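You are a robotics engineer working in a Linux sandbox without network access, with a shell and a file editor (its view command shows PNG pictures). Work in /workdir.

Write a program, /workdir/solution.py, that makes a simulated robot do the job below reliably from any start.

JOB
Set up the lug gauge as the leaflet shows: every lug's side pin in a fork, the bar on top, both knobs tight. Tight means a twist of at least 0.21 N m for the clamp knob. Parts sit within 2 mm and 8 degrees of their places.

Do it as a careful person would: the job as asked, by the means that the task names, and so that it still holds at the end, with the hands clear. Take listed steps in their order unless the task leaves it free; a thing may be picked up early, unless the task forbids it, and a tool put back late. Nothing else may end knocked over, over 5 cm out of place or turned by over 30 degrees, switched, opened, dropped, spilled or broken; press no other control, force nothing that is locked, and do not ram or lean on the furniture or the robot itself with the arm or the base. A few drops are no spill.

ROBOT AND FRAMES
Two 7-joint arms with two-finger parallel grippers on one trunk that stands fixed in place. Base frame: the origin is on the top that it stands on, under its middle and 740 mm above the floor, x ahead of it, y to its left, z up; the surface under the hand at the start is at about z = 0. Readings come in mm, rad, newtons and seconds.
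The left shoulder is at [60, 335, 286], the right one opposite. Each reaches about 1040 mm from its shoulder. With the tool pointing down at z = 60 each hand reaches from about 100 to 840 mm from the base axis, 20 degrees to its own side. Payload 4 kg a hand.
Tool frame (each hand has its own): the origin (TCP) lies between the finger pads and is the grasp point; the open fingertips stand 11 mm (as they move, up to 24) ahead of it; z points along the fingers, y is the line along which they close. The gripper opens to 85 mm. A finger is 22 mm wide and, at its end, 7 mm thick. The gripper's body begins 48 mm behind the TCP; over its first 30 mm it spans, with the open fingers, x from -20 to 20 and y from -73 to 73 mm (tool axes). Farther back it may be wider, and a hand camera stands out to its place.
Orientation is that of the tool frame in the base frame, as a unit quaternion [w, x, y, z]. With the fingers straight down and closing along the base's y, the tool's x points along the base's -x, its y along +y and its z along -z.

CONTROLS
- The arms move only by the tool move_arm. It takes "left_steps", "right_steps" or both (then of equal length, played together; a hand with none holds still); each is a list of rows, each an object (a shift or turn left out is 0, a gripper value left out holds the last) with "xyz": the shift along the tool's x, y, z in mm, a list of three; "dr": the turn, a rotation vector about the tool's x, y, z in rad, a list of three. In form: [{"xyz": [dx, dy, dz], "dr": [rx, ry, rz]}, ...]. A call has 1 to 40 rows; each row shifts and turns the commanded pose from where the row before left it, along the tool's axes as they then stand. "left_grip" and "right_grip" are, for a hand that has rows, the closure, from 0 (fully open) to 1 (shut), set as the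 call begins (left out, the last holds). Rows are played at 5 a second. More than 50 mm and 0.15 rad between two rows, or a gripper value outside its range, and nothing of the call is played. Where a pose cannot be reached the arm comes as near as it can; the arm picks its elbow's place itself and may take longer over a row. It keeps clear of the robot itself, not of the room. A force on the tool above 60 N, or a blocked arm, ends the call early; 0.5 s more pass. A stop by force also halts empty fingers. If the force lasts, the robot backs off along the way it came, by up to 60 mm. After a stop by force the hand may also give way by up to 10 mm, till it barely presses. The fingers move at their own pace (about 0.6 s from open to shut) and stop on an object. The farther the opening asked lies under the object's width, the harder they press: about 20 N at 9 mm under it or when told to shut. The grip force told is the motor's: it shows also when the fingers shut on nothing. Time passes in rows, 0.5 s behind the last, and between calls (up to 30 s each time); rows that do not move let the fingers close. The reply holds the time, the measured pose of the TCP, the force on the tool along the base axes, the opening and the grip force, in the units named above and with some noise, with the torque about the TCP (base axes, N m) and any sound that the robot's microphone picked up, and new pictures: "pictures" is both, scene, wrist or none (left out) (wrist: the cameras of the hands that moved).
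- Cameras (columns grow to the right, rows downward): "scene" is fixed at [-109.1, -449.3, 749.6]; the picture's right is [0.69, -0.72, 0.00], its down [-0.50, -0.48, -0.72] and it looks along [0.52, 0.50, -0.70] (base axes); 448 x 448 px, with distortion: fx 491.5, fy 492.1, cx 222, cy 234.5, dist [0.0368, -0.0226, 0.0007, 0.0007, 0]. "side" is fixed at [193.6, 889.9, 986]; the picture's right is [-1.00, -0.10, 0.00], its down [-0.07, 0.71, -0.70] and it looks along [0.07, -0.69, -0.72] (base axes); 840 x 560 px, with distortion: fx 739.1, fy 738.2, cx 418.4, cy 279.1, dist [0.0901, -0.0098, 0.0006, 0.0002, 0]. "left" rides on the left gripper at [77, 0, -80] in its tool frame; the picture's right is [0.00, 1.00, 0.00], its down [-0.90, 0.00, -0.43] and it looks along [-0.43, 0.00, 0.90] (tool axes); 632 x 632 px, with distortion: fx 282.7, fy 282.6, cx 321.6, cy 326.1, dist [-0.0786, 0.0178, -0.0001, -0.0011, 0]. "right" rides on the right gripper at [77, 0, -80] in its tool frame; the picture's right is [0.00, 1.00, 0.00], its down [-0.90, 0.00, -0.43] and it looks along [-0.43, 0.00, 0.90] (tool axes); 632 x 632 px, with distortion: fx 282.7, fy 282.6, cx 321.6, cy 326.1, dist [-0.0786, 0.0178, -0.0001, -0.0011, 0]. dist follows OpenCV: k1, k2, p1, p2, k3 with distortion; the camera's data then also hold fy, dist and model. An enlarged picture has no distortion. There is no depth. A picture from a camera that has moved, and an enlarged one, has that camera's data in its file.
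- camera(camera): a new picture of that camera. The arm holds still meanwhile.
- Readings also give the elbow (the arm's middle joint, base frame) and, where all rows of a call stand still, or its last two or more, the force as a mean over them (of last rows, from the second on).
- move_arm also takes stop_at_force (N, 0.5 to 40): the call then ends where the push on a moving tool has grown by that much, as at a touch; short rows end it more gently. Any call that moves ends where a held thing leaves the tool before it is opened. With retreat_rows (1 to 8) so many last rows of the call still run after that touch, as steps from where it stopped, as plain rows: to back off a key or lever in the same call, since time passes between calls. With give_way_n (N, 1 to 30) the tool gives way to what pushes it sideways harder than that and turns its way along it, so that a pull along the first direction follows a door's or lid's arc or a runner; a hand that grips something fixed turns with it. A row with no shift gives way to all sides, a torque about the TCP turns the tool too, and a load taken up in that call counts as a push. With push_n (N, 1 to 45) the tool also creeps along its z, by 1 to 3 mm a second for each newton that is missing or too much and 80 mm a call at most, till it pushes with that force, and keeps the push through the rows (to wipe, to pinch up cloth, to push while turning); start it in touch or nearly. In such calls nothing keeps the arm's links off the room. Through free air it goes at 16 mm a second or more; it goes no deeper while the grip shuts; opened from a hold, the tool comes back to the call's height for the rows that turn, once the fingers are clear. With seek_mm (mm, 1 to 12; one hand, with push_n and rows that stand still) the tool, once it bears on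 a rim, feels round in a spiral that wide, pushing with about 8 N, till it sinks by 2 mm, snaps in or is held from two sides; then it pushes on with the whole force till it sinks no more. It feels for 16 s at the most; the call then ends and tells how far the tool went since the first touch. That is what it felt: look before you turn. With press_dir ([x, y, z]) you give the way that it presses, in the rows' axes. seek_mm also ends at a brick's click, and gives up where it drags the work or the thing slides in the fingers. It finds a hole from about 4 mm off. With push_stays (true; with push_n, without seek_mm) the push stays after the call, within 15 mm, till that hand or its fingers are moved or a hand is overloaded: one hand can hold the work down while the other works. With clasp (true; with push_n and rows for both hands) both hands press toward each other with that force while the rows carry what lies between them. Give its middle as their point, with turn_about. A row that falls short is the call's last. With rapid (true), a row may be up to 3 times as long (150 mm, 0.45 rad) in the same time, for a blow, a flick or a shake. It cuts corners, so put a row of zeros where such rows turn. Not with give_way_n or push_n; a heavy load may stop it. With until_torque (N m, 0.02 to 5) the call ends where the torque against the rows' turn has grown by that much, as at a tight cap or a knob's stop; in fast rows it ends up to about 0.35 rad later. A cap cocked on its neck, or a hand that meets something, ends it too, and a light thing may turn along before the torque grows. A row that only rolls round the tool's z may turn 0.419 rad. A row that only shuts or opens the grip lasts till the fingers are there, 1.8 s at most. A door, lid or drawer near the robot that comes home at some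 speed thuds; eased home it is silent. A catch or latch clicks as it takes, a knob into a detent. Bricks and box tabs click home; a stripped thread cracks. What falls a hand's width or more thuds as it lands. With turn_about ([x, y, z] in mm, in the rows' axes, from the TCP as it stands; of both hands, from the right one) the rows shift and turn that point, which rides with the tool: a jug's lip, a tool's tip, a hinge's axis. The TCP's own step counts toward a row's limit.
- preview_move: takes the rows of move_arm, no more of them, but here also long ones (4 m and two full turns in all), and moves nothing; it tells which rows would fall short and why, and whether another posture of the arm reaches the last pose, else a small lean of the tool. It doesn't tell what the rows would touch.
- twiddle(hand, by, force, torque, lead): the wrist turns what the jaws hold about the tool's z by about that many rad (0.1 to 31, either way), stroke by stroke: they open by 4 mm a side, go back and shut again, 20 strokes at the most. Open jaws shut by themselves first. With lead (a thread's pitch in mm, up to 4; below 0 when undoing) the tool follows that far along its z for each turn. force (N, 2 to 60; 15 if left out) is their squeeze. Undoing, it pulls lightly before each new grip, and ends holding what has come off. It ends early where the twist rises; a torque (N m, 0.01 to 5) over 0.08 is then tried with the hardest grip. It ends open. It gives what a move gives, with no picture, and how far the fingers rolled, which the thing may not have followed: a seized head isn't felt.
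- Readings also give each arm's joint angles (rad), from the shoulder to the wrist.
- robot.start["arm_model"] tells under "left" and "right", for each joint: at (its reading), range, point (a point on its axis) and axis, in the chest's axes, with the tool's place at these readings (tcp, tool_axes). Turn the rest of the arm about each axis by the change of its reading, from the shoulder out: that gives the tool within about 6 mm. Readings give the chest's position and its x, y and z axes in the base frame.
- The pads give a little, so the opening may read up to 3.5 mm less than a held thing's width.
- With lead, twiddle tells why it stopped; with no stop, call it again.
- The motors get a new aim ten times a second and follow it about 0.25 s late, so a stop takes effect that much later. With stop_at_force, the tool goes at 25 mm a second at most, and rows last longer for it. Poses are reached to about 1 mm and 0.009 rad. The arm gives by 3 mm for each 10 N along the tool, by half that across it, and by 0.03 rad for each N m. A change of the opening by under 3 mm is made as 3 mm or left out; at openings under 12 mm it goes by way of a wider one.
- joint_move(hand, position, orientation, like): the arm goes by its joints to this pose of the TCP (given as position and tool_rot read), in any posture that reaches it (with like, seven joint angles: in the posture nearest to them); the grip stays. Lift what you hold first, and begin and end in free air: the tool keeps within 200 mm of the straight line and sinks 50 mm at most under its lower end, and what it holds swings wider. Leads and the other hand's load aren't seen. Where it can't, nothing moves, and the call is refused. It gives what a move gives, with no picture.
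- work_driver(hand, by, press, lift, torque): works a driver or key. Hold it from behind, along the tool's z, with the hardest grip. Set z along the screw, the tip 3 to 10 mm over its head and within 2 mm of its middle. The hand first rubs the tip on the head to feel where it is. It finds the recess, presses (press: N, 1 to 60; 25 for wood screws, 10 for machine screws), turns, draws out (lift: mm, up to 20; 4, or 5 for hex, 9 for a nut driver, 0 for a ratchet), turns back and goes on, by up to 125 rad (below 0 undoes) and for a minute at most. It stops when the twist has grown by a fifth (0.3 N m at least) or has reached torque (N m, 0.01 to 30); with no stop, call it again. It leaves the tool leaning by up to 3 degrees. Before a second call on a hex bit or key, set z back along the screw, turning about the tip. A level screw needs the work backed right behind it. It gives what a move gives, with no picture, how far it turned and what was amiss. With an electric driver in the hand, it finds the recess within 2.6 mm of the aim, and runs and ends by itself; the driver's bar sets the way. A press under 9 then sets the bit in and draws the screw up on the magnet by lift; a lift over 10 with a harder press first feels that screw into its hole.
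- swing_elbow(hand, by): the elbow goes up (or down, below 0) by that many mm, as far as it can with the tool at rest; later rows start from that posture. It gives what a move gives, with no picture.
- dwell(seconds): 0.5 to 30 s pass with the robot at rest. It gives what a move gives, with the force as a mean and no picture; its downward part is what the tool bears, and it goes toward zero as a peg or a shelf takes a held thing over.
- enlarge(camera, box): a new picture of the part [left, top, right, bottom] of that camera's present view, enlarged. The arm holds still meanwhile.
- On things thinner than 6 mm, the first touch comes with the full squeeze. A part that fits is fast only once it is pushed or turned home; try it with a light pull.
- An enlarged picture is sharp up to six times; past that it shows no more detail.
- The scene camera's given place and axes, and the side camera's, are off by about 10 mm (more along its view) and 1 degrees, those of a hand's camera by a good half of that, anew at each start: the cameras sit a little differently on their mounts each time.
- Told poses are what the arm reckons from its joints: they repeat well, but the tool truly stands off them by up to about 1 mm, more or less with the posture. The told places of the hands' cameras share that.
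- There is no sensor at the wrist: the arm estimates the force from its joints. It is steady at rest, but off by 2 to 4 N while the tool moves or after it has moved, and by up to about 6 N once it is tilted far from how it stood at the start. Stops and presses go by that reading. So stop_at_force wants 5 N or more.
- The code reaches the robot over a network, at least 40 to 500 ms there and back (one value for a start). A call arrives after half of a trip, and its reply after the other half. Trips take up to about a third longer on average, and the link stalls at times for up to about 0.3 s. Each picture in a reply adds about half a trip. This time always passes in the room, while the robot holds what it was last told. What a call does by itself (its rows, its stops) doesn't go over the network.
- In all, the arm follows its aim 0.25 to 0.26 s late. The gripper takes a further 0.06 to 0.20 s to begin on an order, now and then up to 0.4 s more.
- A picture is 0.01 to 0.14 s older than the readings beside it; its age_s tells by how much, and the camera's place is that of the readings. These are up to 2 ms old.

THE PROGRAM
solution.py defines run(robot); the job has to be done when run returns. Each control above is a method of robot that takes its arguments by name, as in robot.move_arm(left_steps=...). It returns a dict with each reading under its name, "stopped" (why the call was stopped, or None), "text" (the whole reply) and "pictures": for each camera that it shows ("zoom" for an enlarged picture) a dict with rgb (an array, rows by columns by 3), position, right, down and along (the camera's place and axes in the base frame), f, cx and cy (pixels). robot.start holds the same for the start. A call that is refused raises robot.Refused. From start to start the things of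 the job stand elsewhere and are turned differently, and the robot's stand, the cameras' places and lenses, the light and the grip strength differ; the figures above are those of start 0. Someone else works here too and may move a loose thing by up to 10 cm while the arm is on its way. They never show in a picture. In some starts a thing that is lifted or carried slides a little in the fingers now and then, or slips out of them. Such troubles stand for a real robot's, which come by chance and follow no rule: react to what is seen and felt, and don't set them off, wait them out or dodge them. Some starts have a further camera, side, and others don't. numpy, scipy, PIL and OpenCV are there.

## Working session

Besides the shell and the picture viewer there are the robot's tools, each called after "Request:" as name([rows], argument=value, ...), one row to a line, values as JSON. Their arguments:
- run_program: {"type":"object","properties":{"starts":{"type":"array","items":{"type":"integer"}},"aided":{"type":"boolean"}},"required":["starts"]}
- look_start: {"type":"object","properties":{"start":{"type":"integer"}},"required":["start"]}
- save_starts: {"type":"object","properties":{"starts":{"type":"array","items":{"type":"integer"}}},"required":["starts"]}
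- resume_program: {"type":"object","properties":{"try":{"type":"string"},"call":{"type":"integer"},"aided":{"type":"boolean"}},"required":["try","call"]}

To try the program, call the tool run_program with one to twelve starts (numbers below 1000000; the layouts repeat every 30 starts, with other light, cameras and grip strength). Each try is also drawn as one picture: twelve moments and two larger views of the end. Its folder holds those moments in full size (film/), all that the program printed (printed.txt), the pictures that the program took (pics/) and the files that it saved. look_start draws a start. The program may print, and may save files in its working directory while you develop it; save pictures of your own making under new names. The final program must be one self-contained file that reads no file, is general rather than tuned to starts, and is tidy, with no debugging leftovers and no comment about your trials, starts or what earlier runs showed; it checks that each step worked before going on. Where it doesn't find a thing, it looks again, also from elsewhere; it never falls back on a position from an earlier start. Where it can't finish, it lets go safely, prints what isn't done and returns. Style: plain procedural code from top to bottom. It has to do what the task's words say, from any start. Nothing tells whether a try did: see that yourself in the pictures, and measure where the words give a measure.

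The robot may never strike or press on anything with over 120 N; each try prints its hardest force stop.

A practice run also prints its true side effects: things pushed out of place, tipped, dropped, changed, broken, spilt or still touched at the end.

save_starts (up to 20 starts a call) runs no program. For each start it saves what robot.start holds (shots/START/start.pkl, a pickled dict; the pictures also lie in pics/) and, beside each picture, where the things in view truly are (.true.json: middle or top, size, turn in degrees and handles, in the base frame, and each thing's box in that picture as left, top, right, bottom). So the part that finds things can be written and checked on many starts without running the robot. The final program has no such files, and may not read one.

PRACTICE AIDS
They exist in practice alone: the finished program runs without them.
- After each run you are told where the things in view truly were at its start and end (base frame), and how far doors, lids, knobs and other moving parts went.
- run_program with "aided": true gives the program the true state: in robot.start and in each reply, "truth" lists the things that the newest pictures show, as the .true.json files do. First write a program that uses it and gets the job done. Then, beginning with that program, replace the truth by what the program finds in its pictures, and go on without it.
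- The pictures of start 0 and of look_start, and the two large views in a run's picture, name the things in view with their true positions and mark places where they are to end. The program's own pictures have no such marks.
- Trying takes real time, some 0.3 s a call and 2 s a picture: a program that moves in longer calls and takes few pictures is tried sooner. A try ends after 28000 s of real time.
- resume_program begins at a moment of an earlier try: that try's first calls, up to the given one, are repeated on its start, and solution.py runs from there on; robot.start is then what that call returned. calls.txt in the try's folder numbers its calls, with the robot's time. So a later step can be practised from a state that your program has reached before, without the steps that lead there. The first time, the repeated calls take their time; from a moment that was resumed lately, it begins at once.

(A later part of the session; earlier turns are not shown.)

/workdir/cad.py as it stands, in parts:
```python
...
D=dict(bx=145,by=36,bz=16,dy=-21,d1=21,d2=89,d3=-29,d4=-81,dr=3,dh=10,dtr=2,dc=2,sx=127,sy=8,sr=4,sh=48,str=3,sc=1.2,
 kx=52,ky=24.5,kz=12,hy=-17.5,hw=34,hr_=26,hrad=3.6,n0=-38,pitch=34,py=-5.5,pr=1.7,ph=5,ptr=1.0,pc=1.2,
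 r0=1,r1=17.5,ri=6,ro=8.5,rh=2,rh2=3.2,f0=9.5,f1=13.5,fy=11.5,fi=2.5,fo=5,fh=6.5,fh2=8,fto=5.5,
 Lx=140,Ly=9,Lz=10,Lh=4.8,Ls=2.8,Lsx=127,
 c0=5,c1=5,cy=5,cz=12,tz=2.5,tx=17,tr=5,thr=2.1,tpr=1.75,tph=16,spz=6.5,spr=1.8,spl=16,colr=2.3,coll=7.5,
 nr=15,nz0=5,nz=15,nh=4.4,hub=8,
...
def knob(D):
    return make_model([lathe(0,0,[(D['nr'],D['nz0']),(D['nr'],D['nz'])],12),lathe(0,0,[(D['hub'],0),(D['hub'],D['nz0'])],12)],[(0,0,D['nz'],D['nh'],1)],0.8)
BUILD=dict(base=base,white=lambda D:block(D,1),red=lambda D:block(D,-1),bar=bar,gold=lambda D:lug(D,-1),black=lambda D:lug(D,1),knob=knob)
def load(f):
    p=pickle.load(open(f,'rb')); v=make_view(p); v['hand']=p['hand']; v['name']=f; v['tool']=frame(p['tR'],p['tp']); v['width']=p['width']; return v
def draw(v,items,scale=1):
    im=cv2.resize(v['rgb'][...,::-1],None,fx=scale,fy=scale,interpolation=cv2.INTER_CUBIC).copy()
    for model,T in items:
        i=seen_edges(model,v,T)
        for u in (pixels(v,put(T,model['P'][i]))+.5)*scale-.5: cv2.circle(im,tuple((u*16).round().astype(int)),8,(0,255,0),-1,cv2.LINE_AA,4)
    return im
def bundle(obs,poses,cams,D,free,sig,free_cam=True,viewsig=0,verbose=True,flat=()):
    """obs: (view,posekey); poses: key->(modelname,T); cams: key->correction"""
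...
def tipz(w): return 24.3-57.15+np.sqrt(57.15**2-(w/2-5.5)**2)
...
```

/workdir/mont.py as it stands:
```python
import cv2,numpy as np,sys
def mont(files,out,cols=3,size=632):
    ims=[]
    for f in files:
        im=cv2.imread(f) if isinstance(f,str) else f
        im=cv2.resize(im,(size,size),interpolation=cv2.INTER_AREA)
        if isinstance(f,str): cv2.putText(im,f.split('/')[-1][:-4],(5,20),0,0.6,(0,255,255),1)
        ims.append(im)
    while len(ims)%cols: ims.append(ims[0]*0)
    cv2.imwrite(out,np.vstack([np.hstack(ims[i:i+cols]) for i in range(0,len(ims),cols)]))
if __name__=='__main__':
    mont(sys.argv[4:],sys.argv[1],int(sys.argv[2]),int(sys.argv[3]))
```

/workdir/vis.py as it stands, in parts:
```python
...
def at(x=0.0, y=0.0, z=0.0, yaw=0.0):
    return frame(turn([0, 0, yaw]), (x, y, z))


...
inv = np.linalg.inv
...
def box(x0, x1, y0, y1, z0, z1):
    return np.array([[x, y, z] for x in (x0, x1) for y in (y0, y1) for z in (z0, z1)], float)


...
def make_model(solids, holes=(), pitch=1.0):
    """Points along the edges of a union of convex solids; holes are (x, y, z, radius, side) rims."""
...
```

View /workdir/pics/a.png

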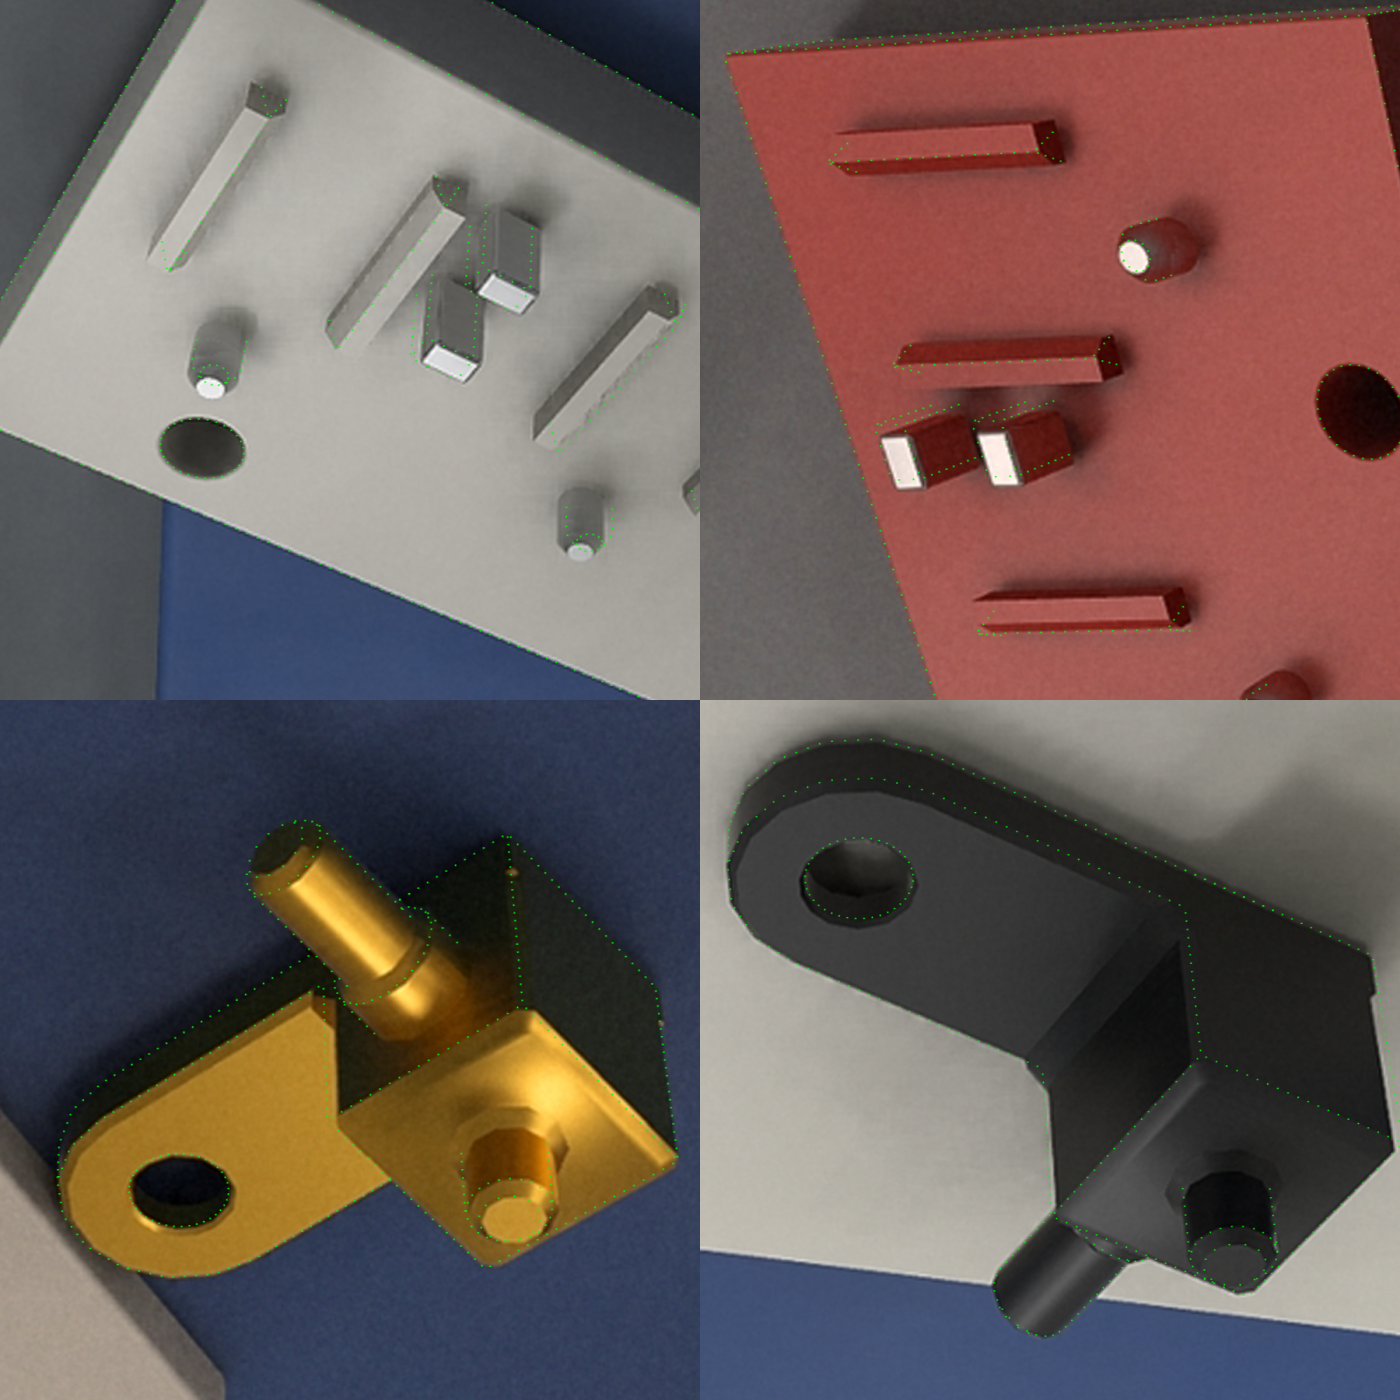

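```bash
cd /workdir; export OMP_NUM_THREADS=1 OPENBLAS_NUM_THREADS=1; cat > f7.py <<'EOF'
from cad import *
from mont import mont
D4,cams,poses=pickle.load(open('f4.pkl','rb')); D.update(D4)
D.update(kz=12,pitch=34,n0=-38,f0=11.5,f1=15.5,fh=7.4,fh2=8,fi=2.6,fo=5.1,ri=6,ro=8.2,rh=2,rh2=3.5,r0=.5,r1=17,ph=5,pc=1.6,cz=11.5)
V=[load(f) for f in sorted(glob.glob('runs/005_start0/*.pkl')) if 'knob' not in f and 'stud5' not in f]
obs=[]
for v in V:
    v['cam']=v['hand']; k=v['name'].split('/')[-1][:-5]; obs.append((v,k))
flat=('white','black','gold','stud')
blk=['kz','hw','hr_','hy','hrad','n0','pitch','py','pr','ph','ptr','pc','r0','r1','ri','ro','rh','rh2','f0','f1','fy','fi','fo','fh','fh2','fto']
lg=['c0','cy','cz','tz','tx','tr','thr','tpr','tph','spz','spr','spl','colr','coll']
bundle(obs,poses,cams,D,[],[.3]*3,viewsig=.1,flat=flat,verbose=False)
TT=bundle(obs,poses,cams,D,blk+lg+['sr','str','sc'],[.3]*2+[.2]*3+[.12]*4,viewsig=.1,flat=flat)
M={k:BUILD[k](D) for k in BUILD}
pick=lambda n:[(v,k) for v,k in obs if v['name'].endswith(n+'.pkl')][0]
ims=[draw(v,[(M[poses[k][0]],TT(v,k))],3) for v,k in map(pick,('white5','red3'))]
ims=[ims[0][400:1100,200:900],ims[1][100:800,300:1000]]
pickle.dump((D,cams,poses),open('f7.pkl','wb'))
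# bar, base, knob
D1,cams,poses=pickle.load(open('f1.pkl','rb'))
import cad
def bar2(D):
    return make_model([box(-D['Lx'],D['Lx'],-D['Ly'],D['Ly'],D['Lz']-.05,D['Lz'])],[(k*D['Lsx'],0,D['Lz'],D['Lh'],1) for k in (-1,1)]+[(D['q%d'%k],0,D['Lz'],D['Ls'],1) for k in range(6)],1.5)
BUILD['bar']=bar2
D.update({'q%d'%k:(k-2.5)*33.7 for k in range(6)}); D.update(Lh=4.2,Ls=2.4,Lsx=128,gc=4.9,gt=6.6)
V=[load(f) for f in sorted(glob.glob('runs/006_start3/*_cal*.pkl'))]
obs=[]
G=lambda w: make_model([np.array([[x,m*(w/2+y),tipz(w)+z] for x in (-12,12) for y,z in ((-1,1),(9,1),(16,-8),(60,-70),(-1,-70))]) for m in (1,-1)],pitch=50)
for h in ('left','right'):
    poses[h+'bar']=('bar',at(*poses[h+'bar'][1][:3,3],np.radians(-91.8)))
for v in V:
    v['cam']=v['hand']; obs+=[(v,k) for k in poses if k.startswith(v['hand'])]; v['covers']=[(G(85),inv(v['told']@cams[v['hand']])@v['tool'],0)]
K=[load(f) for f in sorted(glob.glob('runs/006_start3/knob*.pkl'))]
poses['knob']=('knob',at(307,-270,10,np.radians(-83)))
for v in K: v['cam']='right'; obs.append((v,'knob'))
flat=list(poses)
bundle(obs,poses,cams,D,[],[1,1,.5,.5],flat=flat,verbose=False)
TT=bundle(obs,poses,cams,D,['bx','by','sh','sx','sy','dy','dh','d1','d2','d3','d4','dr','dtr','dc','Lh','Ls','Lsx','Lx','Ly','nr','nh','nz0']+['q%d'%k for k in range(6)],[.5]*3+[.3]*4,viewsig=0.05,flat=flat)
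ims+=[draw(v,[(knob(D),TT(v,'knob'))],3)[550:1450,550:1450] for v in (K[1],K[2])]
mont(ims,'pics/a.png',2,600)
EOF
time python3 f7.py
```

```text
rms,q [0.08 0.54]
white [ 212.66 -143.39    9.5 ] [ -0.     0.   -23.38]
black [ 331.11 -222.97   13.94] [ -0.    -0.   159.99]
gold [253.08 133.52  10.6 ] [-0.   -0.   98.74]
stud [334.52 -19.24  25.57] [ -0.     0.   -89.95]
red [139.52 101.16   7.03] [ -4.44   4.99 140.18]
left [-1.96 -4.42 -1.31] [0.24 0.17 0.03]
right [-8.05 -2.39  8.04] [ 1.28 -0.11 -0.05]
{'kz': 11.77, 'hw': 34.01, 'hr_': 26.02, 'hy': -17.51, 'hrad': 3.36, 'n0': -38.03, 'pitch': 33.97, 'py': -5.87, 'pr': 2.01, 'ph': 5.17, 'ptr': 1.03, 'pc': 1.71, 'r0': 0.52, 'r1': 16.67, 'ri': 5.84, 'ro': 7.87, 'rh': 2.03, 'rh2': 3.17, 'f0': 11.12, 'f1': 14.91, 'fy': 11.53, 'fi': 2.7, 'fo': 5.24, 'fh': 7.55, 'fh2': 7.58, 'fto': 5.08, 'c0': 5.01, 'cy': 5.51, 'cz': 11.15, 'tz': 2.36, 'tx': 17.55, 'tr': 5.5, 'thr': 2.23, 'tpr': 1.79, 'tph': 15.85, 'spz': 6.63, 'spr': 1.95, 'spl': 15.16, 'colr': 2.58, 'coll': 8.03, 'sr': 3.98, 'str': 3.08, 'sc': 2.1}
rms,q [0.27 0.66]
leftbase [382.76  -2.33  25.72] [  0.19   0.13 -91.84]
leftbar [469.81  -4.97  17.97] [  0.     0.   -91.85]
leftred [277.52  75.95  10.62] [ -0.55   0.15 -91.78]
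leftwhite [272.77 -73.73  10.48] [ -0.11   0.22 -91.88]
rightbase [383.04  -2.93  25.4 ] [  0.26  -0.13 -91.65]
rightbar [470.18  -5.54  17.74] [  0.    -0.   -91.62]
rightred [277.45  74.95   9.87] [ -0.47  -0.31 -91.5 ]
rightwhite [273.33 -74.8   10.22] [ -0.14  -0.15 -91.6 ]
knob [ 306.69 -269.71    9.86] [ -0.    -0.   -82.96]
left [ 1.58 -0.31  9.2 ] [-0.5  -0.19 -0.32]
right [-1.06 -2.97  0.66] [-0.05 -0.36 -0.05]
{'bx': 144.86, 'by': 35.7, 'sh': 48.49, 'sx': 128.26, 'sy': 9.23, 'dy': -19.94, 'dh': 9.29, 'd1': 21.08, 'd2': 89.16, 'd3': -29.0, 'd4': -80.92, 'dr': 3.02, 'dtr': 1.59, 'dc': 3.91, 'Lh': 3.94, 'Ls': 2.22, 'Lsx': 128.24, 'Lx': 140.38, 'Ly': 9.23, 'nr': 14.91, 'nh': 4.33, 'nz0': 5.14, 'q0': -83.11, 'q1': -50.07, 'q2': -16.98, 'q3': 17.07, 'q4': 50.13, 'q5': 83.16}
real	1m27.578s
user	1m27.171s
sys	0m0.327s
```

View /workdir/pics/a.png

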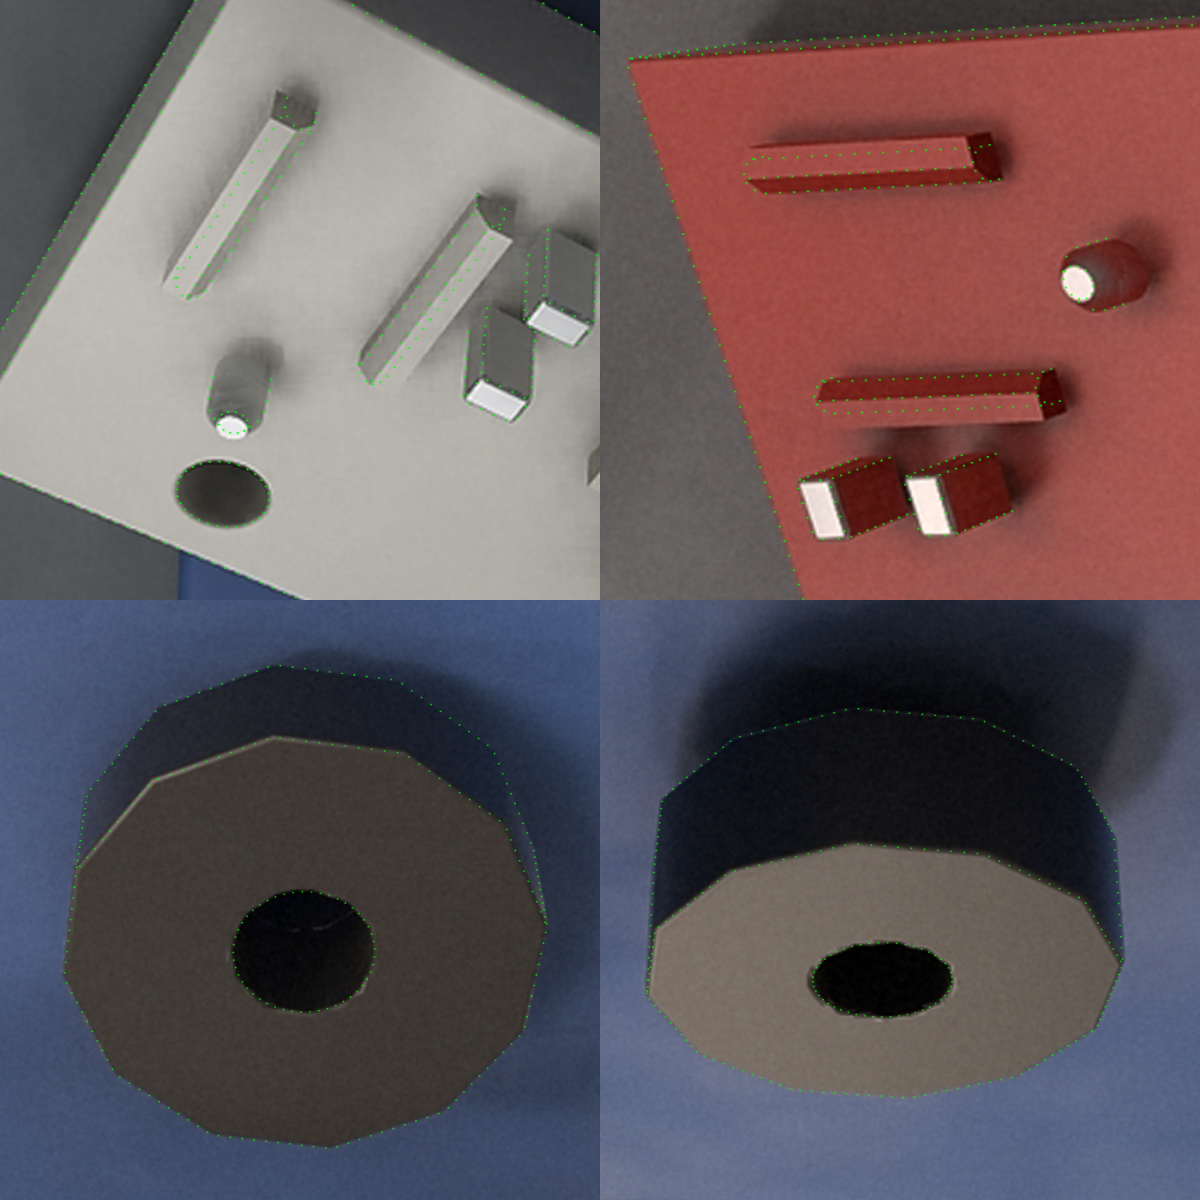

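```bash
cd /workdir && ls && cat vis.py
```

```text
cad.py
ex1.py
ex2.py
ex3.py
ex4.py
f1.pkl
f1.py
f2.py
f3.pkl
f3.py
f4.pkl
f4.py
f5.pkl
f5.py
f6.py
f7.pkl
f7.py
lib0.py
mont.py
pics
runs
shots
solution.py
start0
tl.py
vis.py
import numpy as np, cv2
from scipy.spatial import ConvexHull
from scipy.spatial.transform import Rotation


def frame(R=np.eye(3), p=(0, 0, 0)):
    T = np.eye(4)
    T[:3, :3], T[:3, 3] = R, p
    return T


def turn(v):
    return Rotation.from_rotvec(v).as_matrix()


def rotvec(R):
    return Rotation.from_matrix(R[:3, :3]).as_rotvec()


def at(x=0.0, y=0.0, z=0.0, yaw=0.0):
    return frame(turn([0, 0, yaw]), (x, y, z))


def step_of(v):
    return frame(turn(v[3:6]), v[:3])


def put(T, P):
    return np.asarray(P, float) @ T[:3, :3].T + T[:3, 3]


inv = np.linalg.inv
norm = np.linalg.norm


def box(x0, x1, y0, y1, z0, z1):
    return np.array([[x, y, z] for x in (x0, x1) for y in (y0, y1) for z in (z0, z1)], float)


def lathe(x, y, profile, sides=16):
    a = np.arange(sides) * 2 * np.pi / sides
    return np.vstack([np.c_[x + r * np.cos(a), y + r * np.sin(a), np.full(sides, z)] for r, z in profile])


def make_model(solids, holes=(), pitch=1.0):
    """Points along the edges of a union of convex solids; holes are (x, y, z, radius, side) rims."""
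    planes, rows = [], []
    for k, pts in enumerate(solids):
        hull = ConvexHull(pts)
        planes.append(np.unique(hull.equations.round(5), axis=0))
        for i, near in enumerate(hull.neighbors):
            for c, j in enumerate(near):
                n1, n2 = hull.equations[i, :3], hull.equations[j, :3]
                if j > i and n1 @ n2 < 0.9999:
                    a, b = pts[np.delete(hull.simplices[i], c)]
                    n = max(1, round(norm(b - a) / pitch))
                    t = (b - a) / norm(b - a)
                    rows += [np.r_[a + (b - a) * (m + 0.5) / n, t, n1, n2, n1 @ n2 < 0.75, k] for m in range(n)]
    for k, (x, y, z, r, side) in enumerate(holes):
        for a in np.linspace(0, 2 * np.pi, max(16, round(9 * r / pitch)), endpoint=False):
            rows.append([x + r * np.cos(a), y + r * np.sin(a), z, -np.sin(a), np.cos(a), 0, 0, 0, side, 0, 0, side, 1, -1 - k])
    E = np.array(rows)
    model = {'solids': solids, 'holes': holes, 'planes': np.vstack(planes),
             'first': np.cumsum([0] + [len(p) for p in planes[:-1]])}
    P, N1, N2 = E[:, :3], E[:, 6:9], E[:, 9:12]
    E = E[~(inside(model, P + 0.15 * N1 - 0.05 * N2) | inside(model, P + 0.15 * N2 - 0.05 * N1))]
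    model.update(P=E[:, :3], T=E[:, 3:6], N1=E[:, 6:9], N2=E[:, 9:12], sharp=E[:, 12] > 0, part=E[:, 13].astype(int))
    return model


def inside(model, P, margin=0.0):
    d = P @ model['planes'][:, :3].T + model['planes'][:, 3]
    return (np.maximum.reduceat(d, model['first'], axis=1) < margin).any(axis=1)


def hidden(model, P, eye, margin=-0.08):
    """Which of the points the model hides from the eye (all in the model's frame)."""
    s = P @ model['planes'][:, :3].T + model['planes'][:, 3] - margin
    d = (eye - P) @ model['planes'][:, :3].T + 1e-9
    t = -s / d
    enter = np.maximum.reduceat(np.where(d < 0, t, 0), model['first'], axis=1)
    leave = np.minimum.reduceat(np.where(d > 0, t, 1), model['first'], axis=1)
    return (np.maximum(enter, 0) < leave).any(axis=1)


def pixels(view, C):
    """Picture places of points given in the camera's frame."""
    return C[:, :2] / np.maximum(C[:, 2:], 1.0) * view['f'] + view['c']


def seen_edges(model, view, T, covers=()):
    """Indices of the edge points in view with the model at T in the camera's frame."""
    eye = inv(T)[:3, 3]
    ray = eye - model['P']
    ray /= norm(ray, axis=1)[:, None]
    f1, f2 = (ray * model['N1']).sum(1), (ray * model['N2']).sum(1)
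    u = pixels(view, put(T, model['P']))
    ok = (f1 * f2 < 0) | (model['sharp'] & (f1 > 0) & (f2 > 0))
    ok &= (np.abs((ray * model['T']).sum(1)) < 0.95) & (u > 4).all(1) & (u < view['size'] - 5).all(1)
    i = np.flatnonzero(ok)
    i = i[~hidden(model, model['P'][i], eye)]
    for other, To, margin in covers:
        back = inv(To)
        i = i[~hidden(other, put(back @ T, model['P'][i]), back[:3, 3], margin)]
    return i


def edge_profiles(model, view, T, i, reach):
    """Strength of the picture's edges across each edge point, within reach (mm) either way."""
    C = put(T, model['P'][i])
    u = pixels(view, C)
    t = pixels(view, put(T, model['P'][i] + 0.1 * model['T'][i])) - u
    t /= norm(t, axis=1)[:, None]
    n = np.c_[-t[:, 1], t[:, 0]]
    scale = view['f'] / C[:, 2]
    half = int(np.clip(reach * scale.max() + 3, 5, 70))
    s = np.arange(-half, half + 1, dtype=float)
    line = 0
    for along in (-2, 0, 2):
        q = (u[:, None] + along * t[:, None] + s[None, :, None] * n[:, None]).astype(np.float32)
        line = line + cv2.remap(view['img'], q[..., 0], q[..., 1], cv2.INTER_LINEAR, borderMode=cv2.BORDER_REPLICATE)
    g = norm(line[:, 2:] - line[:, :-2], axis=2) / 3
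    left, mid, right = g[:, :-2], g[:, 1:-1], g[:, 2:]
    peak = (mid > left) & (mid >= right)
    place = s[2:-2] + np.where(peak, 0.5 * (left - right) / np.minimum(left - 2 * mid + right, -1e-6), 0)
    strength = np.where(peak, mid ** 2 / (mid ** 2 + view['grain'] ** 2) * (0.6 + 0.4 * mid / (mid + 25)), 0)
    return {'P': model['P'][i], 'u': u, 'n': n, 'scale': scale, 'place': place / scale[:, None], 'strength': strength}


def edge_shift(prof, view, T):
    return ((pixels(view, put(T, prof['P'])) - prof['u']) * prof['n']).sum(1) / prof['scale']


def edge_pull(prof, shift, sigma):
    """For each edge point: how far off (mm) the likely picture edge lies, and how much it counts."""
    off = prof['place'] - shift[:, None]
    sigma = np.maximum(sigma, 0.7 / prof['scale'])[:, None]
    w = prof['strength'] * np.exp(-0.5 * (off / sigma) ** 2)
    total = w.sum(1)
    return (w * off).sum(1) / (total + 1e-9), total / (total + 0.25), w.max(1)


def make_view(pic):
    img = cv2.GaussianBlur(np.sqrt(pic['rgb'].astype(np.float32) + 4) * 16, (0, 0), 0.8)
    noise = np.median(norm(img[:, 2:] - img[:, :-2], axis=2))
    return {'img': img, 'rgb': pic['rgb'], 'f': pic['f'], 'c': np.array([pic['cx'], pic['cy']]),
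            'size': np.array(img.shape[1::-1]), 'grain': max(3.0, 2.5 * noise),
            'told': frame(np.c_[pic['right'], pic['down'], pic['along']], pic['position'])}


def fit(terms, x, spread, sigmas):
    """Moves the numbers x till the models' edges lie on the pictures' edges.

    A term is (model, view, pose, covers): pose(x) is the model's place in the camera's frame.
    Each number is held near zero with its spread. Returns x and the share of edges found.
    """
    x, hold = np.array(x, float), 1 / np.array(spread, float) ** 2
    nudge = np.minimum(np.array(spread) * 1e-2, 1e-3)
    found = np.zeros(1)
    for sigma in sigmas:
        sets = []
        for model, view, pose, covers in terms:
            T = pose(x)
            i = seen_edges(model, view, T, covers)
            if len(i) > 8:
                prof = edge_profiles(model, view, T, i, 3 * sigma + 0.5)
                J = np.array([edge_shift(prof, view, pose(x + e)) for e in np.diag(nudge)]).T / nudge
                sets.append((prof, J))
        if not sets:
            return x, 0.0
        x0 = x.copy()
        for _ in range(5):
            H, g, found = np.diag(hold), -hold * x, []
            for prof, J in sets:
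                off, w, best = edge_pull(prof, J @ (x - x0), sigma)
                w = w / (8 * np.maximum(sigma, 0.7 / prof['scale']) ** 2)
                H = H + J.T @ (w[:, None] * J)
                g = g + J.T @ (w * off)
                found.append(best)
            x = x + 1.3 * np.linalg.solve(H, g)
    return x, float(np.concatenate(found).mean())


def straighten(pic):
    """The picture without lens distortion."""
    K = np.array([[pic['f'], 0, pic['cx']], [0, pic.get('fy', pic['f']), pic['cy']], [0, 0, 1]])
    flat = np.array([[pic['f'], 0, pic['cx']], [0, pic['f'], pic['cy']], [0, 0, 1]])
    return dict(pic, rgb=cv2.undistort(pic['rgb'], K, np.array(pic['dist']), None, flat))


def edge_maps(view, spread):
    """For six directions, how near (within spread pixels) each pixel lies to an edge that way."""
    gx, gy = np.gradient(view['img'], axis=(1, 0))
    maps = []
    for a in np.arange(6) * np.pi / 6:
        across = 2 * norm(gx * np.cos(a) + gy * np.sin(a), axis=2)
        along = 2 * norm(gy * np.cos(a) - gx * np.sin(a), axis=2)
        g = np.maximum(across - along, 0).astype(np.float32) ** 2
        g = cv2.dilate(g / (g + 4 * view['grain'] ** 2), np.ones((int(spread) | 1,) * 2))
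        maps.append(cv2.GaussianBlur(g, (0, 0), spread / 2))
    return np.pad(np.array(maps)[:, 1:-1, 1:-1], ((0, 0), (1, 1), (1, 1)))


def shift_scores(model, view, maps, T, shifts, covers=(), most=150):
    """How well the model's edges meet the picture's, for each of the shifts in the camera's frame."""
    i = seen_edges(model, view, T, covers)
    if len(i) < 8:
        return np.zeros(len(shifts))
    i = i[np.linspace(0, len(i) - 1, min(most, len(i))).astype(int)]
    C = put(T, model['P'][i])
    t = pixels(view, put(T, model['P'][i] + 0.1 * model['T'][i])) - pixels(view, C)
    way = np.round(np.arctan2(t[:, 0], -t[:, 1]) * 6 / np.pi).astype(int) % 6
    u = pixels(view, (C[None] + shifts[:, None]).reshape(-1, 3)).round().astype(int)
    u = np.clip(u, 0, view['size'] - 1).reshape(len(shifts), -1, 2)
    return maps[way, u[..., 1], u[..., 0]].mean(1)


def grid(*axes):
    return np.stack(np.meshgrid(*axes, indexing='ij'), -1).reshape(-1, len(axes)).astype(float)


def peaks(points, scores, apart, count):
    """The best points that lie apart from each other."""
    out = []
    scores = scores.copy()
    for _ in range(count):
        k = scores.argmax()
        out.append(points[k])
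        scores[norm(points - points[k], axis=1) < apart] = -np.inf
    return out
```

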